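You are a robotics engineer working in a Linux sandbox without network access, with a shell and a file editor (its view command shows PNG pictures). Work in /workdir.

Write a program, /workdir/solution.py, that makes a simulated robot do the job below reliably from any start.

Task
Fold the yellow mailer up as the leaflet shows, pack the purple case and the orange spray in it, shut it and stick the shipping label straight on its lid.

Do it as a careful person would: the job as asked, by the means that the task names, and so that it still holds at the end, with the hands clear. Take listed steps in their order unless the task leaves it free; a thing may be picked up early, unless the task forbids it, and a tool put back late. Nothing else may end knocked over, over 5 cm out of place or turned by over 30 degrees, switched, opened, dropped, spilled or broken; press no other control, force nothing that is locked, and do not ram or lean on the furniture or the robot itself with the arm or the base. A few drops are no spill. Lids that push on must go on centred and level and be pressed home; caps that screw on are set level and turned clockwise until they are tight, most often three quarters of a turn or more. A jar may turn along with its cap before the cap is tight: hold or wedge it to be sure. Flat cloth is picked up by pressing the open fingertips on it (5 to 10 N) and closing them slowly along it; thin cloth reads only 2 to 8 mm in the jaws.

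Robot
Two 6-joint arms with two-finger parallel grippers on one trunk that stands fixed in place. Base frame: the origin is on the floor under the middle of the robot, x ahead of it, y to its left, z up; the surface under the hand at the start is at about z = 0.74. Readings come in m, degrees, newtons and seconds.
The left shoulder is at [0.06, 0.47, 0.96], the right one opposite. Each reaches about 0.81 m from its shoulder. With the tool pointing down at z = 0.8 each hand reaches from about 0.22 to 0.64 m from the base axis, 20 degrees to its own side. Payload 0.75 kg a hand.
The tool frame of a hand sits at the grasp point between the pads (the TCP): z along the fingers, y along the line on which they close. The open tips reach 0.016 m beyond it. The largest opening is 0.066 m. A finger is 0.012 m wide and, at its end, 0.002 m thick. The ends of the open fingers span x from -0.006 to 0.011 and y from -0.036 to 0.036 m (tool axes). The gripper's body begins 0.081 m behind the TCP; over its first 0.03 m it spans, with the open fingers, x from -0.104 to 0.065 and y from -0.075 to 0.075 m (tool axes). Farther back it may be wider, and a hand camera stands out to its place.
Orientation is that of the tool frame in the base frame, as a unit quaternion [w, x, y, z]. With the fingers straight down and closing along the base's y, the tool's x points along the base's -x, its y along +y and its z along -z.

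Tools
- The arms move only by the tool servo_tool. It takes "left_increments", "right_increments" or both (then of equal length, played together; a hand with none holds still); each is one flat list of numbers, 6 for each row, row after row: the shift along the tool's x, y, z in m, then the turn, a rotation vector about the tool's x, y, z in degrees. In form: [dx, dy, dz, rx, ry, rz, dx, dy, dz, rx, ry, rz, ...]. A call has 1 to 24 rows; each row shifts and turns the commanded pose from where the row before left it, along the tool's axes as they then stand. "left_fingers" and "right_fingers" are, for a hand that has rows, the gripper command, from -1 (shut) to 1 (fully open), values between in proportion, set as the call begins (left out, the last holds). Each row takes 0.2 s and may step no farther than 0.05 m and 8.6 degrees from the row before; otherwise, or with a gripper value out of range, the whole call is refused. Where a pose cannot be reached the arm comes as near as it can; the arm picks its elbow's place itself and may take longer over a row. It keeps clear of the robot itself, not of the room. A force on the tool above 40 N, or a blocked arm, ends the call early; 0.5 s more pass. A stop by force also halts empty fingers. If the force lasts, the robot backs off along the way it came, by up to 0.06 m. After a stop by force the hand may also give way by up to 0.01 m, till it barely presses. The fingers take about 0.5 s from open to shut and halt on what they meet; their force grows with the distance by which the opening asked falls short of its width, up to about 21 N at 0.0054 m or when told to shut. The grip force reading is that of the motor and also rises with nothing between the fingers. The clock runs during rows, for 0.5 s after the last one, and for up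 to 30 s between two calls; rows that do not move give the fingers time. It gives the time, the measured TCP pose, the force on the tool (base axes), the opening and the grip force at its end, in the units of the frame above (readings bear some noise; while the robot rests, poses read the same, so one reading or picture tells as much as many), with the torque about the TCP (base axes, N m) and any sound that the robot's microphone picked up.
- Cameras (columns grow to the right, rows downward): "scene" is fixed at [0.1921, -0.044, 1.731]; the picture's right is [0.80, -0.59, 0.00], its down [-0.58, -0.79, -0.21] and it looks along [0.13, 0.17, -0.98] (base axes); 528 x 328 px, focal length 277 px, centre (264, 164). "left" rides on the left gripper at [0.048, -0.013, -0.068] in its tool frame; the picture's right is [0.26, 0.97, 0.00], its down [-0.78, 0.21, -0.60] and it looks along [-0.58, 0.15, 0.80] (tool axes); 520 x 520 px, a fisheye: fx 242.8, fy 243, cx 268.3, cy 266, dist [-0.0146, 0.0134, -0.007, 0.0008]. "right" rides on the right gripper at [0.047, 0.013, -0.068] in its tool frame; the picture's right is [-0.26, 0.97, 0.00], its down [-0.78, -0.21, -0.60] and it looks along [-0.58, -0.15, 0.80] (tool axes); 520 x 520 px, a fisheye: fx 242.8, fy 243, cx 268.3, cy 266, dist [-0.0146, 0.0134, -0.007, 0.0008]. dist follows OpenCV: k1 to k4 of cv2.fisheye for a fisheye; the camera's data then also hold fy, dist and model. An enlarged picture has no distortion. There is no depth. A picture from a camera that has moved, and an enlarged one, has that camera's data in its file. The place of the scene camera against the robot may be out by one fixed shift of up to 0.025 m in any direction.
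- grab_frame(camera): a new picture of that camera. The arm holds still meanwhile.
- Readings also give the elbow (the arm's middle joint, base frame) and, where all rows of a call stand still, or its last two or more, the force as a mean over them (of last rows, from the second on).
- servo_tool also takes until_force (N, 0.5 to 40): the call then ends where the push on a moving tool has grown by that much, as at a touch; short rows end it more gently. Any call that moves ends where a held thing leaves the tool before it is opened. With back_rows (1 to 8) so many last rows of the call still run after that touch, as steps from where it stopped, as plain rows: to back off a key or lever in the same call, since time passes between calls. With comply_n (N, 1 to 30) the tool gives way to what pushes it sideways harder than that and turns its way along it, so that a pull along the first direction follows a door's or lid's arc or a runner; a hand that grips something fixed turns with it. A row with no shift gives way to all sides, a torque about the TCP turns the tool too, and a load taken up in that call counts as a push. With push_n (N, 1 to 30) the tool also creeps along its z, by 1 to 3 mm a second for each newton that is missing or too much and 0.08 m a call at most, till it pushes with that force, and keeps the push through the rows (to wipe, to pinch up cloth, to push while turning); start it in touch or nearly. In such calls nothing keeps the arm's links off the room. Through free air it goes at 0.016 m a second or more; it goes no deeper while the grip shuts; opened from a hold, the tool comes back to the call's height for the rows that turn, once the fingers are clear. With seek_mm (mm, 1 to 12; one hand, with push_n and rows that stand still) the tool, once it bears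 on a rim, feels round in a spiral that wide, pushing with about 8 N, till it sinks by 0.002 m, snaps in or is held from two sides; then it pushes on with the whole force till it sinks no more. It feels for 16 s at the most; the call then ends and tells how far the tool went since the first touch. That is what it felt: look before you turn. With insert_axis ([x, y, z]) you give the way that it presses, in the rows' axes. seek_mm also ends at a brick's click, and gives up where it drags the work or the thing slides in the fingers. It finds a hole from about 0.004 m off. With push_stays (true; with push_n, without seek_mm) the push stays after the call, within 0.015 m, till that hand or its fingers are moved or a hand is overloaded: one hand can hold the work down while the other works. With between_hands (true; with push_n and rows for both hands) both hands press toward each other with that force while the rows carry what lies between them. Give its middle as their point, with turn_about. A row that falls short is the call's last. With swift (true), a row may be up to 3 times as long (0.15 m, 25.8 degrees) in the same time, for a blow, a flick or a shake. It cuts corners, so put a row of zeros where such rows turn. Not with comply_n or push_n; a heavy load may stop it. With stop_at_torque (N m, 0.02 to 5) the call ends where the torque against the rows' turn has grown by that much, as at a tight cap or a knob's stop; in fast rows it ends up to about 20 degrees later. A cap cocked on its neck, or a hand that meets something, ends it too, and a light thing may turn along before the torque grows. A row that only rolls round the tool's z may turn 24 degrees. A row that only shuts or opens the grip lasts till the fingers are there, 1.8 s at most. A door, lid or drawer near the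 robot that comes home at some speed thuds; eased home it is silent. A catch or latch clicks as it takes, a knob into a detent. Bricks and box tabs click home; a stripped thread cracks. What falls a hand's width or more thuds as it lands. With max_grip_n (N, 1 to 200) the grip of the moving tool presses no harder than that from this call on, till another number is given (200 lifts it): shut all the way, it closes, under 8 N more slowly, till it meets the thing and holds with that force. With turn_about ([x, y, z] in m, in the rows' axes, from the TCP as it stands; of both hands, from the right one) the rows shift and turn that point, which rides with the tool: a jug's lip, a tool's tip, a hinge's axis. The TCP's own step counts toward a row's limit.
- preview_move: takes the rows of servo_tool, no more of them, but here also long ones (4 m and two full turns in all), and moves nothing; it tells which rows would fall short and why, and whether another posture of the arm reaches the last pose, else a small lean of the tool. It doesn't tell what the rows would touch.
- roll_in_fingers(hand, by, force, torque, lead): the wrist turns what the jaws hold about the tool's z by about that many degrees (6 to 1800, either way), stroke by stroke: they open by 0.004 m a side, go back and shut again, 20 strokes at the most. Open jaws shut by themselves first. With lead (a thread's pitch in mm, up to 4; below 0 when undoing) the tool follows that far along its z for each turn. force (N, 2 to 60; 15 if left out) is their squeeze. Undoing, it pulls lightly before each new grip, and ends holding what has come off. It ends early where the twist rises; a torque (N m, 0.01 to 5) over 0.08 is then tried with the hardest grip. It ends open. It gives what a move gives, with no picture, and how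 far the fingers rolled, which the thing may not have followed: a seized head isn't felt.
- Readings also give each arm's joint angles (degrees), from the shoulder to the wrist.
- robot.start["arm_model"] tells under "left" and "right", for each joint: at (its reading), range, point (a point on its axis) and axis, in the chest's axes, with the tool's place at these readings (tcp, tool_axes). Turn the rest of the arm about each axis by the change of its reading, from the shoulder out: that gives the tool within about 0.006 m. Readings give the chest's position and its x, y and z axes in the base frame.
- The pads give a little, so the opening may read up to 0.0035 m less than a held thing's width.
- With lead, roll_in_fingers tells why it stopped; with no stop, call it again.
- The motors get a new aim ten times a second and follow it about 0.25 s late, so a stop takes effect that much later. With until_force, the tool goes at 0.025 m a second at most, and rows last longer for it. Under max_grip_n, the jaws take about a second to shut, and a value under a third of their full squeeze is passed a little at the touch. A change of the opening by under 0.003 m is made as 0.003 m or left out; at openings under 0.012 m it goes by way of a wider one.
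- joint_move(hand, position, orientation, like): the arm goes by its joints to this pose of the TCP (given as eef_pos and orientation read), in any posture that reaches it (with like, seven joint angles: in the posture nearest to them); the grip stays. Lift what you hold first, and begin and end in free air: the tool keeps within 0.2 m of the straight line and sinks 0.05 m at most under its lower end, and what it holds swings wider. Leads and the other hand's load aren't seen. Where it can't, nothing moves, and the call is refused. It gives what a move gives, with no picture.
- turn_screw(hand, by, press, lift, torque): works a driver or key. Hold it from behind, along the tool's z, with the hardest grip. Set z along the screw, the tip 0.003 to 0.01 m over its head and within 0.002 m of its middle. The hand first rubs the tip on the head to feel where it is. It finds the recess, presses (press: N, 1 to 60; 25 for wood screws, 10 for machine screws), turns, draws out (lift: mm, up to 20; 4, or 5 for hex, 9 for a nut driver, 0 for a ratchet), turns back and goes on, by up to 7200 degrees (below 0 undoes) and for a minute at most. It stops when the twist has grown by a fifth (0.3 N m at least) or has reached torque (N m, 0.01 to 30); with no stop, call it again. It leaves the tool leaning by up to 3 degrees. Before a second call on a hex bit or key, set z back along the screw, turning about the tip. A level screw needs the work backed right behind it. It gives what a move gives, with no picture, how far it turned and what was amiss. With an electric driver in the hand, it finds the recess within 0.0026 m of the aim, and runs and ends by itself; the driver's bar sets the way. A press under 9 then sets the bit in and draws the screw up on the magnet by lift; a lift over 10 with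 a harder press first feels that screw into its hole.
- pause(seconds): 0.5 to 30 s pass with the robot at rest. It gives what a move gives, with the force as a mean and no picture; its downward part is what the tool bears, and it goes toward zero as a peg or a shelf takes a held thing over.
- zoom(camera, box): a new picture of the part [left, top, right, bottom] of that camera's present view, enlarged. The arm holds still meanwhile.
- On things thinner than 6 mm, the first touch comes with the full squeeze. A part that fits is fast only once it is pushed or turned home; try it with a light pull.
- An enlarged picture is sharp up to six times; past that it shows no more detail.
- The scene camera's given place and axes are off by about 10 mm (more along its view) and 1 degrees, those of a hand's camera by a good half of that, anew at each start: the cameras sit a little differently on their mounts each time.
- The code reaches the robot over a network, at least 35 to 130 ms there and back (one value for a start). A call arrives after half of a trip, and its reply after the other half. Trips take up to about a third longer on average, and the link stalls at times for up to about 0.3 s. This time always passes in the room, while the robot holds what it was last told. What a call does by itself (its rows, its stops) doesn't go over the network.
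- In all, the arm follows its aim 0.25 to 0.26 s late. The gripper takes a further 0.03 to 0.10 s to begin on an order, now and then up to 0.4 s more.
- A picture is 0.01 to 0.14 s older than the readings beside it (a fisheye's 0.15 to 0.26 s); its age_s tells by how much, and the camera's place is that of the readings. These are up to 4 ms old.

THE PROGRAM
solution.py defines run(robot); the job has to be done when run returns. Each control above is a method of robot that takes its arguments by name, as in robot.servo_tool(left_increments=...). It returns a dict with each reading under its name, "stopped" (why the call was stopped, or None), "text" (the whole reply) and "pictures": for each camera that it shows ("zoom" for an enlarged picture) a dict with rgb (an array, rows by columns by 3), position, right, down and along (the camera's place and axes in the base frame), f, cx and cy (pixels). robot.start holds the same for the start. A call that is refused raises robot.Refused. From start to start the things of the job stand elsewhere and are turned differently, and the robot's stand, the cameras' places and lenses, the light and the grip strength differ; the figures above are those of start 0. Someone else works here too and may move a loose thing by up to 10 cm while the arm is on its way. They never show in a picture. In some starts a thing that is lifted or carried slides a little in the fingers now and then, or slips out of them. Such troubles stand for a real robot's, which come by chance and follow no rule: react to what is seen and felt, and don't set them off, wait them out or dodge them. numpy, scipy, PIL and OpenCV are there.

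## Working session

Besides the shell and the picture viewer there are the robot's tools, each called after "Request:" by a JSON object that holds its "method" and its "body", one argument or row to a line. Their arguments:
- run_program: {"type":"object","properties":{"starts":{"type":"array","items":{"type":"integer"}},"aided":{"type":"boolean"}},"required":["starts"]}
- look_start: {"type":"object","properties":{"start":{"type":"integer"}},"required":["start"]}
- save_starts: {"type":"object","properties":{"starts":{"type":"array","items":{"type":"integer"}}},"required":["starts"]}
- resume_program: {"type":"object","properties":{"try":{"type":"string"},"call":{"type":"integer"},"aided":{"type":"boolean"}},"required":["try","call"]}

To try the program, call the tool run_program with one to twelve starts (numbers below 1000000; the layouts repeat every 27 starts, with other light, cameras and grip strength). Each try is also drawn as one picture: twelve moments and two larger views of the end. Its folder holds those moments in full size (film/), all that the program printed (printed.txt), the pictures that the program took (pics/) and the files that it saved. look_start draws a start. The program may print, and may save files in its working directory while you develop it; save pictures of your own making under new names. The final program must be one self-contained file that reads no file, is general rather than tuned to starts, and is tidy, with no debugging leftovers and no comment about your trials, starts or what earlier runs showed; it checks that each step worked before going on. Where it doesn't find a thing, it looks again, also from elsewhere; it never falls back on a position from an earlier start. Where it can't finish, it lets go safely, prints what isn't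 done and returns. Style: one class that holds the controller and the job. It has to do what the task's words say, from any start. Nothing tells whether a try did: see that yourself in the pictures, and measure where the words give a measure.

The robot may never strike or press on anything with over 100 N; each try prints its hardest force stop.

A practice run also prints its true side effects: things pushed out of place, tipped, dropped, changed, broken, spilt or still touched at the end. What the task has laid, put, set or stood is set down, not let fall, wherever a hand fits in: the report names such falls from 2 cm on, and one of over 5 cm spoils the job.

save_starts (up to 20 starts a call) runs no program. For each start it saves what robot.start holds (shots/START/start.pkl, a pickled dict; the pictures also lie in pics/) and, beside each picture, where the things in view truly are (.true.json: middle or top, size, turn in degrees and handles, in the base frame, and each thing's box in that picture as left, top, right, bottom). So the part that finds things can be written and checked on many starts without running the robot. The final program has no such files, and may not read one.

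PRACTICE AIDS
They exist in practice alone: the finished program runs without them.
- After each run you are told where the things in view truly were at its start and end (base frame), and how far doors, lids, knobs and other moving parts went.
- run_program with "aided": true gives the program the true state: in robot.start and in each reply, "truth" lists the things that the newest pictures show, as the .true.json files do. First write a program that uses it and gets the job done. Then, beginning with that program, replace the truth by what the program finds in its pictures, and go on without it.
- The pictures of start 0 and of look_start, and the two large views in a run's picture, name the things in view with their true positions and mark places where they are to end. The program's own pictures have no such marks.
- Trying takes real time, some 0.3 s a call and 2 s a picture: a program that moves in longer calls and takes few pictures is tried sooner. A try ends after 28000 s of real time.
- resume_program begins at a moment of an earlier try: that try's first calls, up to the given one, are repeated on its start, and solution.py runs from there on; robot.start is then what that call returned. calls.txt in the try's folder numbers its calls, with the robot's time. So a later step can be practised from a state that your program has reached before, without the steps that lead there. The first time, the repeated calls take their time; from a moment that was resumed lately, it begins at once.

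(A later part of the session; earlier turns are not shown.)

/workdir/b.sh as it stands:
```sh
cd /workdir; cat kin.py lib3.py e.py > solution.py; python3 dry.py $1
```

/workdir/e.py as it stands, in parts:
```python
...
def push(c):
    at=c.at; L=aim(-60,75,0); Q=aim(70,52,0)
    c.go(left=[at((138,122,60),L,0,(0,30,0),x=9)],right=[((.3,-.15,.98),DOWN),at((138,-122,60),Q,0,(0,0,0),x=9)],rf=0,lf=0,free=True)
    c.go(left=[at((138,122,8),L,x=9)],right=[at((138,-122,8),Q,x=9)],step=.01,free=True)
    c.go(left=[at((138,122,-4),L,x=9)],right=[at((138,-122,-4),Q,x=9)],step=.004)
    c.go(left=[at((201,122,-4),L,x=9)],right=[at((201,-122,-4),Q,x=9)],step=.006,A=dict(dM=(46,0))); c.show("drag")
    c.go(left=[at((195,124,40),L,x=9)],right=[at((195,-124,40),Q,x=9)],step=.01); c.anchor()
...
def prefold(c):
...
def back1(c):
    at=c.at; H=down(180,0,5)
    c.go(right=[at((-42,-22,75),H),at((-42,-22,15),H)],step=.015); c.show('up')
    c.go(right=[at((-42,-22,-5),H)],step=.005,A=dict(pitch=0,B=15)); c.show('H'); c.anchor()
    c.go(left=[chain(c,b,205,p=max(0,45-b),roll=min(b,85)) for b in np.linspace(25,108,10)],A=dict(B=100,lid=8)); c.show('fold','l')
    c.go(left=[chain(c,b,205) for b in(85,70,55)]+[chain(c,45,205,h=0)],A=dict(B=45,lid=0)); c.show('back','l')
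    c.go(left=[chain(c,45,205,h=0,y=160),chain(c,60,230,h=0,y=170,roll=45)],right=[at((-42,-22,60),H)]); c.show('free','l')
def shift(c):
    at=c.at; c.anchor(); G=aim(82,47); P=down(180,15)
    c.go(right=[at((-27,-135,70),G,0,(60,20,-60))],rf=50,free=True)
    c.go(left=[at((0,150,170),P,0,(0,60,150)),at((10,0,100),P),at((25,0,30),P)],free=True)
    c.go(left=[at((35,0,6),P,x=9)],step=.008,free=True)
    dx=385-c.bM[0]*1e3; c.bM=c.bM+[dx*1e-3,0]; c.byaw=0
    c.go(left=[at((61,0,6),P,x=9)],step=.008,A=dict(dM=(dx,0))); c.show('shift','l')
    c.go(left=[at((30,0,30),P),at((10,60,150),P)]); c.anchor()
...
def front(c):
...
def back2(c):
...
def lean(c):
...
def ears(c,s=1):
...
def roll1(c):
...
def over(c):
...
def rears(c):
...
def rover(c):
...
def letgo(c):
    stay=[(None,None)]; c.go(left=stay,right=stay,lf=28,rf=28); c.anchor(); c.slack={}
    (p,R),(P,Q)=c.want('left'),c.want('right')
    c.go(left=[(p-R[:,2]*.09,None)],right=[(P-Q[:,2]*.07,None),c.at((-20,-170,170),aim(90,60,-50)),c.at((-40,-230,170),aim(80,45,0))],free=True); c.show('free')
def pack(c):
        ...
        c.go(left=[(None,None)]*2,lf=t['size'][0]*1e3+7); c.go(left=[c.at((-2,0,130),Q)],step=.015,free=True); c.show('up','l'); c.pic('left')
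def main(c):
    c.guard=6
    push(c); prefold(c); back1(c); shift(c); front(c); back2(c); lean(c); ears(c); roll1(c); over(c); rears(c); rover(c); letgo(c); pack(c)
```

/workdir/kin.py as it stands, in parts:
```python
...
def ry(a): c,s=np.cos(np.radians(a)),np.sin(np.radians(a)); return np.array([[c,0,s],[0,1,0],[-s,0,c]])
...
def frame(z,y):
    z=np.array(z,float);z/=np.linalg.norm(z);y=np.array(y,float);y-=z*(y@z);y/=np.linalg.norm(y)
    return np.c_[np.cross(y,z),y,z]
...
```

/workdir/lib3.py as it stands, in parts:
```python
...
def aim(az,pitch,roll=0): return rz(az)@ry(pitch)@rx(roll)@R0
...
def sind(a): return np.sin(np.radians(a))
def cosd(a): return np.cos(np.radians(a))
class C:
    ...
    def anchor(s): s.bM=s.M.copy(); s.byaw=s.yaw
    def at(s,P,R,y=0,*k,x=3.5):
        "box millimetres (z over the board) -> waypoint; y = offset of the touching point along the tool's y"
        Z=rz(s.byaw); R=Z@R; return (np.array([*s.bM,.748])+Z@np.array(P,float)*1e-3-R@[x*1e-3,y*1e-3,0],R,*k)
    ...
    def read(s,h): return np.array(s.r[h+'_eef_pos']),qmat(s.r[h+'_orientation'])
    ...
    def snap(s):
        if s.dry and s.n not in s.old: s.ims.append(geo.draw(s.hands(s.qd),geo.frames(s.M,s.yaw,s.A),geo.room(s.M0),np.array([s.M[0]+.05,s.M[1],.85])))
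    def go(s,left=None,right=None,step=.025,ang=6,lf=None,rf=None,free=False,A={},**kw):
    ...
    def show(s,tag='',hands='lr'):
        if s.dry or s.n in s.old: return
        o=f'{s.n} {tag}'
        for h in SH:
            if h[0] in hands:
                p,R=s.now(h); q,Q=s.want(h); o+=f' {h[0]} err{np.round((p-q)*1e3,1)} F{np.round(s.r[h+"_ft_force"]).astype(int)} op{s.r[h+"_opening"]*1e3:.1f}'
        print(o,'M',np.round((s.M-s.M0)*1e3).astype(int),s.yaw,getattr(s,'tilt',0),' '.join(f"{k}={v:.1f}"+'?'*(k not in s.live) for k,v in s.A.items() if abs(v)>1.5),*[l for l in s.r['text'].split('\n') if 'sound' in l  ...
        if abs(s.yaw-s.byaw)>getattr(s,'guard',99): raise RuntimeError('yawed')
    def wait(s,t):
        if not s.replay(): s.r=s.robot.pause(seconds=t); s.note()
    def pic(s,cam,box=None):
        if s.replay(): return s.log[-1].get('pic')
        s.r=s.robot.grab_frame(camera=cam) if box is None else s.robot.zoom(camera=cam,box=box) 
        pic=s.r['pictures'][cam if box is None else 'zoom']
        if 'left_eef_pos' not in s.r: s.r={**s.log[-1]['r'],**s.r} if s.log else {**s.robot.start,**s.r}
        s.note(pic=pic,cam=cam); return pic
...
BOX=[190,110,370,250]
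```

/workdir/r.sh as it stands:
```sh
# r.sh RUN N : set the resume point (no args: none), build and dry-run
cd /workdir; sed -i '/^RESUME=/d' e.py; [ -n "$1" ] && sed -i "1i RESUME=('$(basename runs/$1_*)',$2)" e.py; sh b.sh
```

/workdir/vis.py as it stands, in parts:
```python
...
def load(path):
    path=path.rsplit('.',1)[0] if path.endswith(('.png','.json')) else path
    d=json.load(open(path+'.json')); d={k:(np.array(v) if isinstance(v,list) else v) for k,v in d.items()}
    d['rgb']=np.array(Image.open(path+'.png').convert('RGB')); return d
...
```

View /workdir/tmp/a.png

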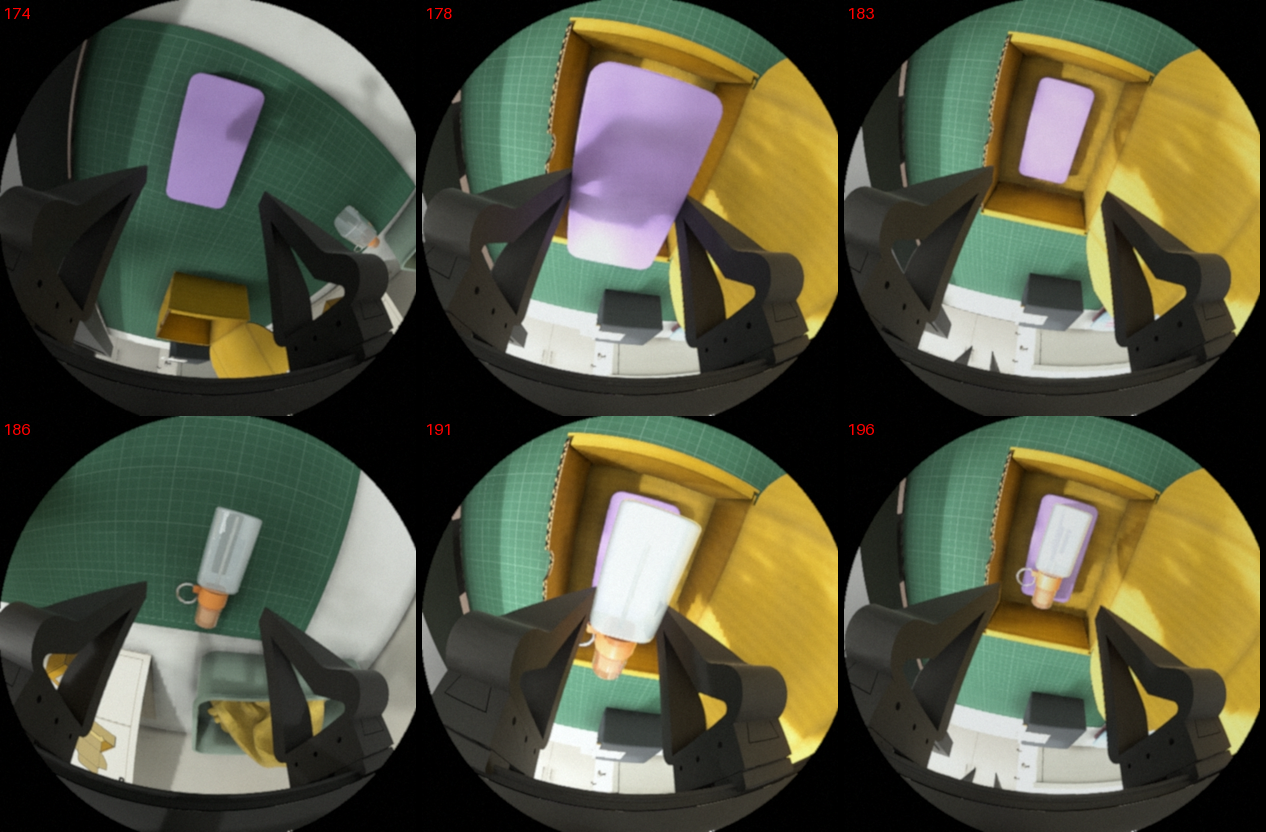

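```bash
cd /workdir
python3 - <<'E'
s=open('e.py').read()
a=s.index("def main(c):")
s=s[:a]+'''HAND={1:'left',-1:'right'}
def hold(c,s):
    "two fingertips press on top of a side wall"
    h=HAND[s]; R=aim(-s*90,45); P=lambda y,z,*k:c.at((-28,s*y,z),R,0,*k,x=7)
    c.go(**{h:[P(150,140,(-s*50,40,s*70)),P(86,80)],h[0]+'f':36},free=True); c.go(**{h:[P(86,60)]},step=.004); c.show('H',h[0]); c.anchor()
def unhold(c,s):
    R=aim(-s*90,45); c.go(**{HAND[s]:[c.at((-28,s*90,85),R,x=7),c.at((-28,s*190,150),R)]})
def lidpt(c,a,u,n,y): return (59+u*cosd(a)-n*sind(a),y,64.5+u*sind(a)+n*cosd(a))
def tuck(c,s=-1):
    h=HAND[s]; a=c.A['B']+c.A['lid']; stay={h:[(None,None)]}; r=38
    def P(t,y=53): return c.at(lidpt(c,a,115+r*cosd(t),r*sind(t),s*y),ry(-(a+t))@aim(-s*90,0,-s*90))
    c.go(**{h:[(*P(0,170),None),P(0)],h[0]+'f':44},free=True); c.go(**stay,**{h[0]+'f':0}); c.show('grip',h[0])
    c.go(**{h:[P(t) for t in np.linspace(10,60,6)]},A=dict(tuck=60)); c.show('tuck',h[0])
    c.go(**{h:[P(t) for t in np.linspace(70,120,6)]},A=dict(tuck=120)); c.show('tuck',h[0])
    c.go(**{h:[P(t) for t in np.linspace(110,62,5)]},A=dict(tuck=60)); c.show('back',h[0])
    c.go(**stay,**{h[0]+'f':40}); c.go(**{h:[P(62,170)]}); c.show('free',h[0])
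def wing(c,s):
    h=HAND[s]; k=('L' if s>0 else 'R')+'w'; a0=c.A['B']+c.A['lid']; op=50; stay={h:[(None,None)]}
    def P(n,y,a=a0,*k): return c.at(lidpt(c,a,70,n-op/2,s*y),ry(90-a)@aim(-s*90,20),0,*k)
    def arc(t): return P(40*sind(t)-5*cosd(t),77+40*cosd(t)+2*sind(t),a0+np.interp(t,[0,45,90],[0,8,3]))
    c.go(**{h:[P(-25,200,a0,None),P(-25,117)],h[0]+'f':op},free=True)
    c.go(**{h:[arc(t) for t in(0,15,30,45)]},step=.01,A={k:45,'lid':c.A['lid']+8}); c.show(k,h[0])
    c.go(**{h:[arc(t) for t in(60,75,90)]},step=.01,A={k:90,'lid':c.A['lid']-5}); c.show(k,h[0]); a=a0+3
    c.go(**{h:[P(36,60,a),P(36,25,a)]},step=.008,A={k:138}); c.show(k,h[0])
    c.go(**stay,**{h[0]+'f':24},A={k:156}); c.show(k,h[0]); c.wait(8); c.show('held',h[0])
    c.go(**stay,**{h[0]+'f':op}); c.go(**{h:[P(36,110,a),P(36,200,a)]},A={k:92}); c.show('free',h[0])
def shut(c,s=1):
    h=HAND[s]; a0=c.A['B']+c.A['lid']; t0=c.A['tuck']; op=38
    def P(a,t,y=48,*k):
        d=op/2*np.tan(np.radians(t/2))-1.5/cosd(t/2)
        return c.at(lidpt(c,a,115-d*sind(t/2),d*cosd(t/2),s*y),ry(180-a-t/2)@aim(-s*90,25),0,*k,x=8.5)
    def top(a,p=45,dz=0): return c.at(np.add(lidpt(c,a,82,-1.5,s*40),[0,0,dz]),aim(-s*90,p),s*30,x=8.5)
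    c.go(**{h:[P(a0-14,t0,170,None),P(a0-14,t0)],h[0]+'f':op},free=True)
    c.go(**{h:[P(a,np.interp(a,[a0,115],[t0,100])) for a in np.linspace(a0-8,100,7)]},step=.012,A=dict(lid=10,tuck=88)); c.show('lid',h[0])
    c.go(**{h:[P(a,np.interp(a,[100,130],[88,116])) for a in np.linspace(105,135,7)]},step=.012,A=dict(lid=45,tuck=116)); c.show('lid',h[0])
    c.go(**{h:[P(a,116) for a in np.linspace(139,157,6)]},step=.012,A=dict(lid=67)); c.show('lid',h[0]); c.snap()
    c.go(**{h:[top(160,35)],h[0]+'f':60},step=.006,A=dict(lid=70,tuck=106)); c.show('lid',h[0])
    c.go(**{h:[top(a) for a in(165,170,175,180)]+[top(180,dz=-6)]},step=.005,A=dict(lid=90,tuck=90)); c.show('lid',h[0]); c.wait(20); c.show('held',h[0])
    c.go(**{h:[top(180,dz=60)]},step=.01); c.show('free',h[0]); c.wait(5); c.show('free',h[0]); c.pic('scene',BOX)
def main(c):
    c.guard=6
    push(c); prefold(c); back1(c); shift(c); front(c); back2(c); lean(c); ears(c); roll1(c); over(c); rears(c); rover(c); letgo(c); pack(c)
    c.anchor(); hold(c,1); tuck(c); wing(c,-1); hold(c,-1); unhold(c,1); wing(c,1); shut(c)
'''
open('e.py','w').write(s)
E
sh r.sh 055 196 | cut -c1-200 | grep -v touch
```

```text
197 J {'l': [-26, 17, 127, -80, 39, 126]} | 
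198 J {'l': [-26, 21, 127, -84, 39, 132]} | l.f/Lt=-1 l.f/Lo=-1 l.f/Li=-1 l.f/Lfe=-1
199 J {'r': [32, 53, 64, 106, 64, -93]} | 
200 J {'r': [32, 53, 64, 106, 64, -93]} | r.f/tuck=-1
201 J {'r': [34, 47, 77, 111, 65, -162]} | r.cam/Rw=6
ERR unreachable right [0.4645 0.0374 0.9457] [  35.0405   46.7421   78.4353  111.5745   62.9682 -174.6214]
```

```bash
cd /workdir; sed -i 's/ry(-(a+t))@aim(-s\*90,0,-s\*90))/ry(-(a+t))@aim(-s*90,0,s*90))/' e.py; sh r.sh 055 196 | cut -c1-200 | grep -v touch
```

```text
197 J {'l': [-26, 17, 127, -80, 39, 126]} | 
198 J {'l': [-26, 21, 127, -84, 39, 132]} | l.f/Lt=-1 l.f/Lo=-1 l.f/Li=-1 l.f/Lfe=-1
199 J {'r': [32, 54, 65, 107, 65, 85]} | 
201 J {'r': [32, 54, 65, 107, 65, 85]} | r.f/tuck=-1
202 J {'r': [34, 48, 76, 111, 65, 18]} | 
203 J {'r': [35, 50, 79, 115, 66, -48]} | r.f/Rw=-1
204 J {'r': [34, 48, 76, 111, 65, 16]} | 
205 J {'r': [34, 48, 76, 111, 65, 16]} | 
206 J {'r': [22, 40, 93, 106, 77, 10]} | 
207 J {'r': [25, 60, 57, 81, 70, -84]} | r.cam/feeder=4
208 J {'r': [30, 46, 79, 87, 63, -99]} | r.f/Rw=-1
209 J {'r': [32, 48, 74, 87, 63, -92]} | 
210 J {'r': [37, 55, 61, 85, 59, -83]} | 
211 J {'r': [37, 55, 61, 85, 59, -83]} | r.f/lid=-1 r.f/tuck=5
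213 J {'r': [37, 55, 61, 85, 59, -83]} | 
214 J {'r': [19, 41, 90, 83, 72, -102]} | 
215 J {'r': [47, 33, 97, 67, 35, -95]} | 
216 J {'r': [47, 35, 97, 71, 34, -100]} | r.f/Rt=-1 r.f/Rfe=-1 r.f/Ro=-1 r.f/Ri=-1
217 J {'l': [-6, 2, 131, -61, 55, 120]} | 
218 J {'l': [-6, 46, 86, -79, 78, 106]} | 
219 J {'l': [-8, 34, 104, -83, 72, 120]} | l.f/Lw=-1
220 J {'l': [-12, 34, 103, -85, 71, 114]} | 
221 J {'l': [-19, 37, 98, -89, 67, 110]} | 
222 J {'l': [-19, 37, 98, -89, 67, 110]} | l.f/lid=-1 l.f/tuck=5
224 J {'l': [-19, 37, 98, -89, 67, 110]} | 
225 J {'l': [5, 33, 105, -74, 82, 118]} | 
226 J {'l': [-13, 60, 61, -90, 99, 28]} | 
227 J {'l': [-18, 30, 101, -80, 73, 90]} | l.f/tuck=0 l.f/lid=-1
228 J {'l': [-25, 20, 130, -110, 52, 162]} | r.f/Rw=3
ERR unreachable left [0.3569 0.133  0.8637] [ -28.0617   19.7524  133.3322 -115.4631   52.6813  177.2644]
```

```bash
cd /workdir; python3 - <<'E'
s=open('e.py').read()
s=s.replace("hold(c,1); tuck(c); wing(c,-1); hold(c,-1); unhold(c,1); wing(c,1); shut(c)","hold(c,-1); c.go(left=[c.at((-20,200,170),aim(-90,50),0,None)]); tuck(c,1); wing(c,1); hold(c,1); unhold(c,-1); wing(c,-1); shut(c,-1)")
s=s.replace("stay={h:[(None,None)]}; r=38","stay={h:[(None,None)]}; r=42").replace("np.linspace(70,120,6)]},A=dict(tuck=120)","np.linspace(70,112,5)]},A=dict(tuck=112)").replace("np.linspace(110,62,5)]},A=dict(tuck=60)","np.linspace(102,58,5)]},A=dict(tuck=56)").replace("P(62,170)","P(58,170)")
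s=s.replace("ry(90-a)@aim(-s*90,20),0,*k)","ry(90-a)@aim(-s*90,np.interp(y,[60,110],[20,36])),0,*k)")
open('e.py','w').write(s)
E
sh r.sh 055 196 | cut -c1-200 | grep -v touch
```

```text
197 J {'r': [47, 33, 97, 67, 35, -95]} | l.mount/r mount=-10
198 J {'r': [47, 35, 97, 71, 34, -100]} | r.f/Rt=-1 r.f/Rfe=-1 r.f/Ro=-1 r.f/Ri=-1
199 J {'l': [-7, -1, 127, -52, 57, 110]} | 
200 J {'l': [-13, 39, 94, -103, 79, -72]} | 
202 J {'l': [-13, 39, 94, -103, 79, -72]} | l.f/tuck=-1
203 J {'l': [-14, 35, 104, -105, 79, -6]} | 
204 J {'l': [-14, 37, 108, -107, 80, 52]} | l.f/Lw=-0
205 J {'l': [-14, 35, 104, -105, 79, -8]} | 
206 J {'l': [-14, 35, 104, -105, 79, -8]} | 
207 J {'l': [2, 33, 108, -93, 90, -7]} | 
208 J {'l': [-8, 46, 75, -62, 79, 90]} | 
210 J {'l': [-11, 32, 96, -67, 69, 101]} | l.f/Lw=-1
211 J {'l': [-13, 34, 98, -77, 71, 104]} | 
212 J {'l': [-18, 38, 96, -88, 68, 107]} | 
213 J {'l': [-18, 38, 96, -88, 68, 107]} | l.f/lid=-1 l.f/tuck=5
215 J {'l': [-18, 38, 96, -88, 68, 107]} | 
216 J {'l': [1, 31, 97, -59, 80, 102]} | 
217 J {'l': [-26, 17, 127, -80, 39, 126]} | 
218 J {'l': [-26, 21, 127, -84, 39, 132]} | l.f/Lt=-1 l.f/Lo=-1 l.f/Li=-1 l.f/Lfe=-1
219 J {'r': [35, 15, 112, 62, 44, -98]} | 
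220 J {'r': [27, 61, 43, 61, 75, -67]} | 
221 J {'r': [32, 44, 71, 65, 62, -83]} | r.f/Rw=-1
222 J {'r': [33, 47, 72, 78, 61, -87]} | 
223 J {'r': [37, 53, 64, 86, 58, -88]} | 
224 J {'r': [37, 53, 64, 86, 58, -88]} | r.f/lid=-1 r.f/tuck=5
226 J {'r': [37, 53, 64, 86, 58, -88]} | 
227 J {'r': [22, 38, 83, 64, 70, -88]} | 
ERR unreachable right [ 0.5085 -0.0752  0.9079] [ 19.9826  69.8773  40.715   90.5597  96.4845 -15.205 ]
```

```bash
cd /workdir; python3 - <<'E'
s=open('e.py').read()
s=s.replace("hold(c,-1); c.go(left=[c.at((-20,200,170),aim(-90,50),0,None)]); tuck","c.go(left=[c.at((-20,200,170),aim(-90,50),0,None)]); hold(c,-1); tuck")
s=s.replace("ry(180-a-t/2)@aim(-s*90,25),0","ry(180-a-t/2)@aim(-s*90,np.interp(a,[70,125],[3,25])),0").replace("P(a0-14,t0,170,None)","P(a0-14,t0,130,None)")
open('e.py','w').write(s)
E
sh r.sh 055 196 | cut -c1-200 | grep -v touch | tail -14
```

```text
217 J {'l': [-26, 17, 127, -80, 39, 126]} | 
218 J {'l': [-26, 21, 127, -84, 39, 132]} | l.f/Lt=-1 l.f/Lo=-1 l.f/Li=-1 l.f/Lfe=-1
219 J {'r': [35, 15, 112, 62, 44, -98]} | 
220 J {'r': [27, 61, 43, 61, 75, -67]} | 
221 J {'r': [32, 44, 71, 65, 62, -83]} | r.f/Rw=-1
222 J {'r': [33, 47, 72, 78, 61, -87]} | 
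223 J {'r': [37, 53, 64, 86, 58, -88]} | 
224 J {'r': [37, 53, 64, 86, 58, -88]} | r.f/lid=-1 r.f/tuck=5
226 J {'r': [37, 53, 64, 86, 58, -88]} | 
227 J {'r': [22, 38, 83, 64, 70, -88]} | 
228 J {'r': [32, 61, 58, 106, 68, -25]} | 
229 J {'r': [37, 45, 79, 96, 63, -82]} | r.f/tuck=1 r.f/lid=-1 r.f/Rw=4
230 J {'r': [47, 34, 101, 111, 39, -146]} | r.f/tuck=-1 l.f/Lw=3
ERR unreachable right [0.3527 0.0441 0.8528] [ 50.7381  34.9749 106.4063 133.3815  36.847  178.9893]
```

View /workdir/tmp/a.png

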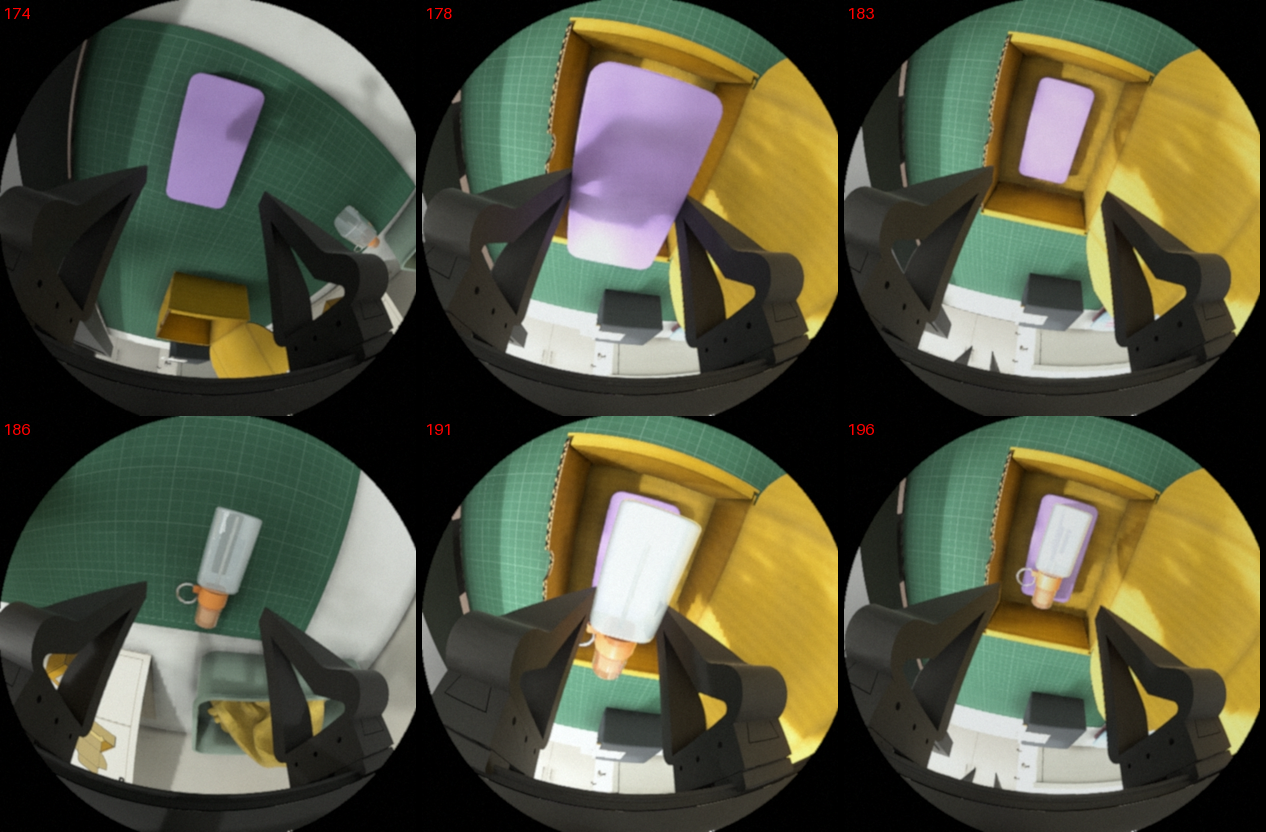

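```bash
cd /workdir; python3 - <<'E'
s=open('e.py').read()
a=s.index("def shut(c,s=1):"); b=s.index("def main(c):")
s=s[:a]+'''def shut(c,s=-1):
    h=HAND[s]; a0=c.A['B']+c.A['lid']; t0=c.A['tuck']; op=46
    def P(a,t,y=42,*k):
        "one fingertip on the lid, the other on the tuck flap"
        p=np.interp(a,[70,140],[3,40]); z=ry(np.interp(a,[70,140],[70,-3]))@[0,-s*cosd(p),-sind(p)]; b=np.interp(t,[55,100],[25,29]); e=np.zeros(2); u=25
        for _ in range(20):
            A=np.array(lidpt(c,a,115-u,-1.5-e[0],0)); B=np.array(lidpt(c,a,115+b*cosd(t)+(1.5+e[1])*sind(t),b*sind(t)-(1.5+e[1])*cosd(t),0))
            d=A-B; d[1]=-(d@z)/z[1]; u+=op-np.linalg.norm(d); R=frame(z,s*d); e=5*abs(np.array([[sind(w),0,-cosd(w)] for w in(a,a+t)])@R[:,0])
        P.u=115-u; P.y=s*y+d[1]/2; return c.at((A+B)/2+[0,s*y,0],R,0,*k)
    def top(a,o,dz=0): return c.at(np.add(lidpt(c,a,P.u,-1.5,P.y),[0,0,dz]),aim(-s*90,45),s*o/2,x=8.5)
    c.go(**{h:[P(a0-14,t0,130,None),P(a0-14,t0)],h[0]+'f':op},free=True)
    c.go(**{h:[P(a,np.interp(a,[a0,100],[t0,88])) for a in np.linspace(a0-8,100,7)]},step=.012,A=dict(lid=10,tuck=88)); c.show('lid',h[0])
    c.go(**{h:[P(a,np.interp(a,[100,130],[88,116])) for a in np.linspace(105,135,7)]},step=.012,A=dict(lid=45,tuck=116)); c.show('lid',h[0])
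    c.go(**{h:[P(a,116) for a in np.linspace(139,151,4)]},step=.012,A=dict(lid=61)); c.show('lid',h[0])
    c.go(**{h:[P(a,np.interp(a,[154,162],[116,112])) for a in np.linspace(154,162,3)]},step=.012,A=dict(lid=72,tuck=112)); c.show('lid',h[0]); c.snap(); print(P.u,P.y)
    c.go(**{h:[top(164,op)]},step=.006,A=dict(lid=74,tuck=103)); c.show('lid',h[0])
    c.go(**{h:[top(165,64)],h[0]+'f':64},step=.006); c.show('lid',h[0])
    c.go(**{h:[top(a,64) for a in(170,175,180)]+[top(180,64,-6)]},step=.005,A=dict(lid=90,tuck=90)); c.show('lid',h[0]); c.wait(20); c.show('held',h[0])
    c.go(**{h:[top(180,64,60)]},step=.01); c.show('free',h[0]); c.wait(5); c.show('free',h[0]); c.pic('scene',BOX)
'''+s[b:]
open('e.py','w').write(s)
E
sh r.sh 055 196 | cut -c1-200 | grep -v touch | tail -13
```

```text
224 J {'r': [37, 53, 64, 86, 58, -88]} | r.f/lid=-1 r.f/tuck=5
226 J {'r': [37, 53, 64, 86, 58, -88]} | 
227 J {'r': [22, 38, 83, 64, 70, -88]} | 
228 J {'r': [33, 60, 58, 105, 66, -26]} | 
229 J {'r': [37, 46, 75, 90, 64, -80]} | r.f/tuck=-0 r.f/lid=-1
230 J {'r': [46, 36, 88, 72, 39, -95]} | l.f/Lw=3
231 J {'r': [49, 35, 92, 74, 32, -115]} | 
232 J {'r': [50, 36, 94, 79, 31, -139]} | r.f/Rw=5
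79.29099199393704 -33.80842088667143
233 J {'r': [52, 37, 87, 59, 33, -82]} | 
234 J {'r': [53, 36, 89, 60, 32, -83]} | 
235 J {'r': [53, 39, 90, 66, 30, -89]} | l.f/lid=2 r.f/spray=1
237 J {'r': [53, 32, 88, 53, 35, -74]} | 
```

Request:
{"method": "resume_program", "body": {
  "try": "055_start0",
  "call": 196,
  "aided": true
}}

```text
start 0: the program ran to its end; ended at 509 s after 15 calls; force stops 0; side effects: order box right side is still touched; order box right roll is still touched; order box left dust is still touched; picture: runs/056_start0/film.png
truly, at the start (base frame, m): yellow mailer middle [0.3, 0.076, 0.749], turned -90.0 degrees; purple case middle [0.306, 0.376, 0.759], turned -174.0 degrees; yellow mailer inside top [0.304, 0.076, 0.751], turned -90.0 degrees; orange spray middle [0.539, 0.348, 0.765], turned -96.0 degrees; shipping label middle [0.41, -0.236, 0.823], turned -90.0 degrees; yellow mailer right back ear middle [0.389, -0.035, 0.749], turned to 0.0 degrees (shut 90.0, open 0.0); yellow mailer right outer wall middle [0.3, -0.044, 0.749], turned to 0.0 degrees (shut 90.0, open 0.0); yellow mailer right wall top middle [0.3, -0.079, 0.749], turned to -0.0 degrees (shut 90.0, open 0.0); yellow mailer right inner wall middle [0.3, -0.113, 0.749], turned to -0.0 degrees (shut 90.0, open 0.0); yellow mailer back wall middle [0.391, 0.076, 0.749], turned to -0.0 degrees (shut 90.0, open 0.0); packing board middle [0.392, 0.076, 0.744], turned -90.0 degrees; yellow mailer right lid wing middle [0.48, -0.024, 0.749], turned to 0.0 degrees (shut 90.0, open 0.0); yellow mailer right front ear middle [0.211, -0.035, 0.749], turned to -0.0 degrees (shut 90.0, open 0.0); yellow mailer lid middle [0.479, 0.076, 0.749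], turned to 0.0 degrees (shut 90.0, open 0.0); yellow mailer front wall middle [0.21, 0.076, 0.749], turned to 0.0 degrees (shut 90.0, open 0.0); label feeder middle [0.453, -0.236, 0.785], turned -90.0 degrees
truly, at the end (base frame, m): yellow mailer middle [0.372, 0.098, 0.75], turned -82.0 degrees; purple case middle [0.37, 0.099, 0.762], turned -172.0 degrees; orange spray middle [0.364, 0.094, 0.79], turned -173.0 degrees; shipping label middle [0.411, -0.236, 0.823], turned -90.0 degrees; yellow mailer right wall top middle [0.384, 0.014, 0.813], turned to 80.0 degrees (shut 90.0, open 0.0); yellow mailer right front ear middle [0.352, 0.009, 0.78], turned to 89.5 degrees (shut 90.0, open 0.0); yellow mailer left lid wing middle [0.41, 0.205, 0.871], turned to 5.6 degrees (shut 90.0, open 0.0); yellow mailer right outer wall middle [0.385, 0.01, 0.781], turned to 89.6 degrees (shut 90.0, open 0.0); yellow mailer right inner wall middle [0.384, 0.017, 0.783], turned to 99.2 degrees (shut 90.0, open 0.0); yellow mailer lid middle [0.427, 0.106, 0.87], turned to 0.5 degrees (shut 90.0, open 0.0); yellow mailer right lid wing middle [0.442, 0.007, 0.871], turned to -1.3 degrees (shut 90.0, open 0.0); yellow mailer tuck flap middle [0.403, 0.102, 0.943], turned to 52.5 degrees (shut 90.0, open 0.0); yellow mailer front wall middle [0.313, 0.089, 0.781], turned to 89.4 degrees (shut 90.0, open 0.0); packing board middle [0.393, 0.076, 0.744], turned -90.0 degrees; yellow mailer left wall top middle [0.359, 0.182, 0.813], turned to 81.1 degrees (shut 90.0, open 0.0); yellow mailer back wall middle [0.429, 0.106, 0.781], turned to 91.2 degrees (shut 90.0, open 0.0)
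truly, parts that move: yellow mailer right back ear turns from 90 (shut) to 0 (open) degrees: 0 at the start, 0 to 89.5 on the way, 89.5 at the end; yellow mailer right outer wall turns from 90 (shut) to 0 (open) degrees: 0 at the start, 0 to 90.4 on the way, 89.6 at the end; yellow mailer right wall top turns from 90 (shut) to 0 (open) degrees: -0 at the start, -0 to 80 on the way, 80 at the end; yellow mailer right inner wall turns from 90 (shut) to 0 (open) degrees: -0 at the start, -0 to 100.7 on the way, 99.2 at the end; yellow mailer back wall turns from 90 (shut) to 0 (open) degrees: -0 at the start, -0 to 91.2 on the way, 91.2 at the end; yellow mailer right lid wing turns from 90 (shut) to 0 (open) degrees: 0 at the start, -1.4 to 0 on the way, -1.3 at the end; yellow mailer right front ear turns from 90 (shut) to 0 (open) degrees: -0 at the start, -0 to 90.1 on the way, 89.5 at the end; yellow mailer lid turns from 90 (shut) to 0 (open) degrees: 0 at the start, -26.2 to 0.5 on the way, 0.5 at the end
199 H r err[-0.1  1.9  5. ] F[-1 -5 10] op35.3 M [83 14] 1.0 0 Lbe=89.5? Rbe=89.5? lid=-25.9 B=89.9 Ro=90.4 Rt=79.8 Lo=89.6? Lt=81.1 Li=98.2? F=89.2 Rfe=90.0 Lfe=89.5? Ri=99.5
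202 grip l err[1.6 1.3 0.4] F[-8  4  2] op2.0 M [83 14] 1.0 0 Lbe=89.5? Rbe=89.5? lid=-26.2 B=89.9 Ro=90.4 Rt=79.8 Lo=89.6? Lt=81.1? Li=98.2? F=89.3 Rfe=90.0 Lfe=89.5? Ri=99.4
203 tuck l err[-0.7 -0.6  6.3] F[10  0 -5] op2.3 M [86 14] -1.0 0 Lbe=89.5? Rbe=89.5? lid=-21.1 B=89.5 Ro=90.2 Rt=79.8 Lo=89.6? Lt=81.1? Li=98.2? F=89.4 Rfe=89.8 tuck=51.4 Lfe=89.5? Ri=99.4
204 tuck l err[-0.8 -0.6  6.3] F[2 3 6] op2.0 M [86 14] -1.0 0 Lbe=89.5? Rbe=89.5? lid=-21.7 B=89.5 Ro=90.4 Rt=79.8 Lo=89.6? Lt=81.1 Li=98.2? F=89.4 Rfe=90.0 tuck=105.9 Lfe=89.5? Ri=99.4
205 back l err[ 0.4 -0.8  4. ] F[-2  1 -5] op2.3 M [87 14] -1.0 0 Lbe=89.5? Rbe=89.5? lid=-22.2 B=89.6 Ro=90.3 Rt=79.8 Lo=89.6? Lt=81.1? Li=98.2? F=89.4 Rfe=89.9 tuck=53.9 Lfe=89.5? Ri=99.4
207 free l err[ 0.9 -1.   6.3] F[10  0 -6] op40.3 M [87 14] -1.0 0 Lbe=89.5? Rbe=89.5? lid=-22.2 B=89.6 Ro=90.4 Rt=79.8 Lo=89.6? Lt=81.1 Li=98.2? F=89.4 Rfe=90.0 tuck=53.1? Lfe=89.5? Ri=99.4
210 Lw l err[3.4 4.1 1.8] F[15  2 -5] op49.8 M [84 16] 1.0 1 Lw=17.0 Lbe=89.5 Rbe=89.5? lid=-2.6 B=90.6 Ro=90.4 Rt=79.9 Lo=89.6? Lt=81.1 Li=98.2? F=89.4 Rfe=90.1 tuck=53.1? Lfe=89.5? Ri=99.4
211 Lw l err[-0.   0.3  3.7] F[2 1 3] op50.2 M [72 22] 8.0 0 Lw=5.6 Lbe=89.5? Rbe=89.5? B=91.2 Ro=89.6 Rt=80.0 Lo=89.6? Lt=81.1 Li=98.2? F=89.4 Rfe=89.5 tuck=52.5 Lfe=89.5? Ri=99.2
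ERR yawed
```

```bash
cd /workdir; ls runs/056_start0/film | tail -4; python3 - <<'E'
import pickle,numpy as np
L=pickle.load(open('runs/056_start0/log.pkl','rb'))
for l in L[-14:]:
    r=l['r']; print(l['n'],np.round(r['right_ft_force']),np.round(r['right_eef_pos'],4),np.round(r['left_ft_force']))
E
python3 - <<'E'
import cv2,glob,numpy as np
f=sorted(glob.glob('/workdir/runs/056_start0/film/*'))
print([x.split('/')[-1] for x in f])
E
```

```text
08_491s.png
09_491s.png
10_509s.png
11_509s.png
198 [-7. -8.  4.] [ 0.3558 -0.0074  0.8499] [ 9. -2. -2.]
199 [-1. -5. 10.] [ 0.3568 -0.0034  0.8333] [ 7. -2. -3.]
200 [-2. -6. 10.] [ 0.3569 -0.0031  0.8333] [-10.  -1.   3.]
201 [-3. -4.  9.] [ 0.357  -0.003   0.8333] [-11.   3.   4.]
202 [-1. -5.  8.] [ 0.357  -0.003   0.8333] [-8.  4.  2.]
203 [-2. -4.  9.] [ 0.3572 -0.0029  0.8332] [10. -0. -5.]
204 [-1. -4.  8.] [ 0.3574 -0.0026  0.833 ] [2. 3. 6.]
205 [-0. -3.  8.] [ 0.3574 -0.0024  0.833 ] [-2.  1. -5.]
206 [-2. -2.  8.] [ 0.3574 -0.0024  0.833 ] [-4.  0. -4.]
207 [-2. -3.  8.] [ 0.3574 -0.0023  0.833 ] [10.  0. -6.]
208 [-1. -3.  9.] [ 0.3575 -0.0023  0.833 ] [-13.   2.   3.]
209 [-2. -2.  8.] [ 0.3575 -0.0023  0.833 ] [-13.   3.   3.]
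210 [-2. -4. 10.] [ 0.3576 -0.0025  0.8328] [15.  2. -5.]
211 [-1. -2.  6.] [ 0.3576 -0.0024  0.8326] [2. 1. 3.]
['00_419s.png', '01_419s.png', '02_442s.png', '03_442s.png', '04_442s.png', '05_465s.png', '06_465s.png', '07_491s.png', '08_491s.png', '09_491s.png', '10_509s.png', '11_509s.png']
```

```bash
cd /workdir; python3 - <<'E'
s=open('e.py').read()
s=s.replace("c.at((-28,s*y,z),R,0,*k,x=7)","c.at((-22,s*y,z),R,0,*k,x=7)").replace("P(86,80)],h[0]+'f':36},free=True); c.go(**{h:[P(86,60)]},step=.004)","P(85,80)],h[0]+'f':56},free=True); c.go(**{h:[P(85,66),P(85,52 if s>0 else 49)]},step=.004)")
s=s.replace("c.at((-28,s*90,85),R,x=7),c.at((-28,s*190,150),R)","c.at((-22,s*86,70),R,x=7),c.at((-22,s*95,90),R,x=7),c.at((-22,s*190,150),R)")
s=s.replace("a0+np.interp(t,[0,45,90],[0,8,3]))","a0+np.interp(t,[0,15,30,45,60,75,90],[0,16,24,26,23,17,10]))")
s=s.replace("""    c.go(**{h:[arc(t) for t in(0,15,30,45)]},step=.01,A={k:45,'lid':c.A['lid']+8}); c.show(k,h[0])
    c.go(**{h:[arc(t) for t in(60,75,90)]},step=.01,A={k:90,'lid':c.A['lid']-5}); c.show(k,h[0]); a=a0+3""","""    l0=c.A['lid']
    for ts,d in(((0,15,30),24),((45,),26),((60,),23),((75,90),10)): c.go(**{h:[arc(t) for t in ts]},step=.01,A={k:ts[-1],'lid':l0+d}); c.show(k,h[0])
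    a=a0+10""")
open('e.py','w').write(s)
E
sh r.sh 055 196 | cut -c1-200 | grep -v touch | grep -v '[0-9]\]} | $'
```

```text
199 J {'r': [46, 37, 96, 72, 34, -102]} | r.f/Rt=-1 r.f/Ro=-1 r.f/Ri=-1 r.f/Rfe=-1 r.f/F=2 r.f/Rbe=-1
202 J {'l': [-13, 39, 94, -103, 79, -72]} | l.f/tuck=-1
204 J {'l': [-14, 37, 108, -107, 80, 52]} | l.f/Lw=-0
210 J {'l': [-12, 24, 108, -71, 58, 119]} | l.f/Lw=-1
211 J {'l': [-13, 22, 111, -75, 56, 123]} | r.rail/Rw=5
215 J {'l': [-19, 35, 100, -90, 65, 115]} | l.f/lid=-1 l.f/tuck=5
220 J {'l': [-25, 23, 126, -85, 39, 133]} | l.f/Lt=-1 l.f/Lo=-1 l.f/Li=-1 l.f/Lfe=-1 l.f/F=3 l.f/Lbe=2
223 J {'r': [36, 33, 91, 74, 42, -110]} | r.f/Rw=-1
228 J {'r': [40, 47, 75, 92, 51, -107]} | r.f/lid=-1 r.f/tuck=5
233 J {'r': [37, 46, 75, 90, 64, -80]} | r.f/lid=-1 r.f/tuck=-0
234 J {'r': [46, 36, 88, 72, 39, -95]} | l.f/Lw=2
236 J {'r': [50, 36, 94, 79, 31, -139]} | r.f/Rw=5
79.29099199393704 -33.80842088667143
239 J {'r': [53, 39, 90, 66, 30, -89]} | l.f/tuck=6 l.f/lid=3 r.f/spray=1
```

Request:
{"method": "resume_program", "body": {
  "try": "055_start0",
  "call": 196,
  "aided": true
}}

```text
start 0: the program ran to its end; ended at 532 s after 24 calls; force stops 0; side effects: order box right roll is still touched; order box right dust is still touched; order box left dust is still touched; picture: runs/057_start0/film.png
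truly, at the start (base frame, m): yellow mailer middle [0.3, 0.076, 0.749], turned -90.0 degrees; purple case middle [0.306, 0.376, 0.759], turned -174.0 degrees; yellow mailer inside top [0.304, 0.076, 0.751], turned -90.0 degrees; orange spray middle [0.539, 0.348, 0.765], turned -96.0 degrees; shipping label middle [0.41, -0.236, 0.823], turned -90.0 degrees; yellow mailer right back ear middle [0.389, -0.035, 0.749], turned to 0.0 degrees (shut 90.0, open 0.0); yellow mailer right outer wall middle [0.3, -0.044, 0.749], turned to 0.0 degrees (shut 90.0, open 0.0); yellow mailer right wall top middle [0.3, -0.079, 0.749], turned to -0.0 degrees (shut 90.0, open 0.0); yellow mailer right inner wall middle [0.3, -0.113, 0.749], turned to -0.0 degrees (shut 90.0, open 0.0); yellow mailer back wall middle [0.391, 0.076, 0.749], turned to -0.0 degrees (shut 90.0, open 0.0); packing board middle [0.392, 0.076, 0.744], turned -90.0 degrees; yellow mailer right lid wing middle [0.48, -0.024, 0.749], turned to 0.0 degrees (shut 90.0, open 0.0); yellow mailer right front ear middle [0.211, -0.035, 0.749], turned to -0.0 degrees (shut 90.0, open 0.0); yellow mailer lid middle [0.479, 0.076, 0.749], turned to 0.0 degrees (shut 90.0, open 0.0); yellow mailer front wall middle [0.21, 0.076, 0.749], turned to 0.0 degrees (shut 90.0, open 0.0); label feeder middle [0.453, -0.236, 0.785], turned -90.0 degrees
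truly, at the end (base frame, m): yellow mailer middle [0.399, 0.093, 0.749], turned -98.0 degrees; purple case middle [0.396, 0.095, 0.762], turned 173.0 degrees; orange spray middle [0.388, 0.093, 0.79], turned 173.0 degrees; shipping label middle [0.411, -0.236, 0.823], turned -90.0 degrees; yellow mailer right wall top middle [0.388, 0.008, 0.813], turned to 80.9 degrees (shut 90.0, open 0.0); yellow mailer left wall top middle [0.41, 0.177, 0.813], turned to 84.5 degrees (shut 90.0, open 0.0); yellow mailer right front ear middle [0.355, 0.013, 0.78], turned to 89.5 degrees (shut 90.0, open 0.0); yellow mailer right outer wall middle [0.387, 0.005, 0.781], turned to 89.6 degrees (shut 90.0, open 0.0); yellow mailer right inner wall middle [0.388, 0.012, 0.783], turned to 98.3 degrees (shut 90.0, open 0.0); yellow mailer left front ear middle [0.377, 0.182, 0.78], turned to 89.5 degrees (shut 90.0, open 0.0); yellow mailer left inner wall middle [0.41, 0.174, 0.782], turned to 94.8 degrees (shut 90.0, open 0.0); yellow mailer left outer wall middle [0.411, 0.181, 0.781], turned to 89.7 degrees (shut 90.0, open 0.0); yellow mailer right lid wing middle [0.431, -0.012, 0.867], turned to -14.7 degrees (shut 90.0, open 0.0); yellow mailer right back ear middle [0.424, 0.004, 0.782], turned to 89.5 degrees (shut 90.0, open 0.0); yellow mailer left lid wing middle [0.44, 0.185, 0.859], turned to 32.0 degrees (shut 90.0, open 0.0); yellow mailer front wall middle [0.34, 0.101, 0.781], turned to 89.5 degrees (shut 90.0, open 0.0)
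truly, parts that move: yellow mailer right back ear turns from 90 (shut) to 0 (open) degrees: 0 at the start, 0 to 89.5 on the way, 89.5 at the end; yellow mailer right outer wall turns from 90 (shut) to 0 (open) degrees: 0 at the start, 0 to 90.5 on the way, 89.6 at the end; yellow mailer right wall top turns from 90 (shut) to 0 (open) degrees: -0 at the start, -0 to 80.9 on the way, 80.9 at the end; yellow mailer right inner wall turns from 90 (shut) to 0 (open) degrees: -0 at the start, -0 to 99.5 on the way, 98.3 at the end; yellow mailer back wall turns from 90 (shut) to 0 (open) degrees: -0 at the start, -0 to 91.2 on the way, 91 at the end; yellow mailer right lid wing turns from 90 (shut) to 0 (open) degrees: 0 at the start, -14.7 to 0 on the way, -14.7 at the end; yellow mailer right front ear turns from 90 (shut) to 0 (open) degrees: -0 at the start, -0 to 90.1 on the way, 89.5 at the end; yellow mailer lid turns from 90 (shut) to 0 (open) degrees: 0 at the start, -25.9 to 32.7 on the way, 32.7 at the end
0.1  5.9] F[11  0 -6] op2.3 M [85 16] 0.0 0 Lbe=89.5? Rbe=89.5? lid=-22.7 B=89.8 Ro=90.4 Rt=80.0 Lo=89.6? Lt=81.1 Li=98.2? F=89.4 Rfe=90.0 tuck=53.0 Lfe=89.5? Ri=99.2
204 tuck l err[-1.1 -0.2  5.9] F[0 3 5] op2.0 M [86 16] 0.0 0 Lbe=89.5? Rbe=89.5? lid=-23.0 B=89.7 Ro=90.4 Rt=80.0 Lo=89.6? Lt=81.1 Li=98.2? F=89.4 Rfe=90.1 tuck=106.9 Lfe=89.5? Ri=99.2
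205 back l err[ 0.2 -0.6  3.9] F[-5  3 -4] op2.0 M [86 16] -1.0 0 Lbe=89.5? Rbe=89.5? lid=-23.4 B=89.7 Ro=90.4 Rt=80.0 Lo=89.6? Lt=81.1 Li=98.2? F=89.4 Rfe=90.0 tuck=55.0 Lfe=89.5? Ri=99.2
207 free l err[ 1.1 -1.7  5.9] F[10  0 -7] op40.3 M [86 16] -1.0 0 Lbe=89.5? Rbe=89.5? lid=-23.3 B=89.7 Ro=90.4 Rt=80.1 Lo=89.6? Lt=81.1 Li=98.2 F=89.4 Rfe=90.0 tuck=53.5? Lfe=89.5? Ri=99.2
210 Lw l err[3.2 3.6 1.3] F[14  1 -4] op49.8 M [86 16] 0.0 0 Lw=11.5 Lbe=89.5? Rbe=89.5? lid=11.7 B=90.6 Ro=90.4 Rt=80.2 Lo=89.6 Lt=81.1 Li=98.2? F=89.4 Rfe=90.1 tuck=53.5? Lfe=89.5? Ri=99.1
211 Lw l err[3.1 5.  2.1] F[14  1 -5] op49.8 M [86 16] 0.0 0 Lw=18.3 Lbe=89.5? Rbe=89.5? lid=15.9 B=90.8 Ro=90.4 Rt=80.3 Lo=89.6 Lt=81.1 Li=98.2? F=89.4 Rfe=90.1 tuck=53.5? Lfe=89.5? Ri=99.0
212 Lw l err[2.5 4.1 4.4] F[-8  5  2] op49.5 M [85 17] 0.0 0 Lw=17.5 Lbe=89.5? Rbe=89.5? Rw=-5.4 lid=18.9 B=91.0 Ro=90.4 Rt=80.5 Lo=89.6 Lt=81.1 Li=98.1 F=89.4 Rfe=90.0 tuck=53.5? Lfe=89.5? Ri=98.8
213 Lw l err[-0.7  2.   3.6] F[-10   3   3] op50.2 M [83 18] 2.0 0 Lw=10.2 Lbe=89.5? Rbe=89.5? lid=17.1 B=91.0 Ro=90.4 Rt=80.5 Lo=89.6? Lt=81.1 Li=98.1 F=89.4 Rfe=90.0 tuck=52.9 Lfe=89.5? Ri=98.7
214 Lw l err[1.5 1.9 4.1] F[-8  6  3] op49.8 M [81 19] 3.0 0 Lw=8.7 Lbe=89.5? Rbe=89.5? Rw=-5.0 lid=20.9 B=91.2 Ro=90.4 Rt=80.6 Lo=89.6? Lt=81.1 Li=98.1? F=89.5 Rfe=90.0 tuck=52.5 Lfe=89.5? Ri=98.7
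215 Lw l err[ 0.8 -0.1  3.7] F[-8  6  4] op23.8 M [81 20] 3.0 0 Lw=6.5 Lbe=89.5? Rbe=89.5? lid=14.7 B=91.2 Ro=90.4 Rt=80.6 Lo=89.6? Lt=81.1 Li=98.1? F=89.5 Rfe=90.0 tuck=52.4 Lfe=89.5? Ri=98.7
216 held l err[ 1.3 -1.   3.6] F[-4  2  2] op23.8 M [81 20] 3.0 0 Lw=6.4 Lbe=89.5? Rbe=89.5? lid=14.3 B=91.2 Ro=90.4 Rt=80.6 Lo=89.6? Lt=81.1 Li=98.1? F=89.5 Rfe=90.0 tuck=52.4 Lfe=89.5? Ri=98.6
218 free l err[-0.5 -1.6  4.9] F[12 -1 -6] op49.8 M [76 22] 7.0 0 Lw=5.8 Lbe=89.5? Rbe=89.5? lid=3.6 B=91.0 Ro=90.4 Rt=80.7 Lo=89.6? Lt=81.1 Li=98.1? F=89.5 Rfe=89.9 tuck=52.2 Lfe=89.5? Ri=98.6
220 H l err[ 6.1 -4.4 19.5] F[-8 12 24] op53.8 M [99 17] -8.0 0 Lw=32.0 Lbe=89.5? Rbe=89.5? Rw=-14.6 lid=32.7 B=83.6 Ro=89.6 Rt=80.9 Lo=89.7 Lt=84.5 Li=94.8 F=89.5 Rfe=89.5 tuck=52.2? Lfe=89.5? Ri=98.3
ERR yawed
```

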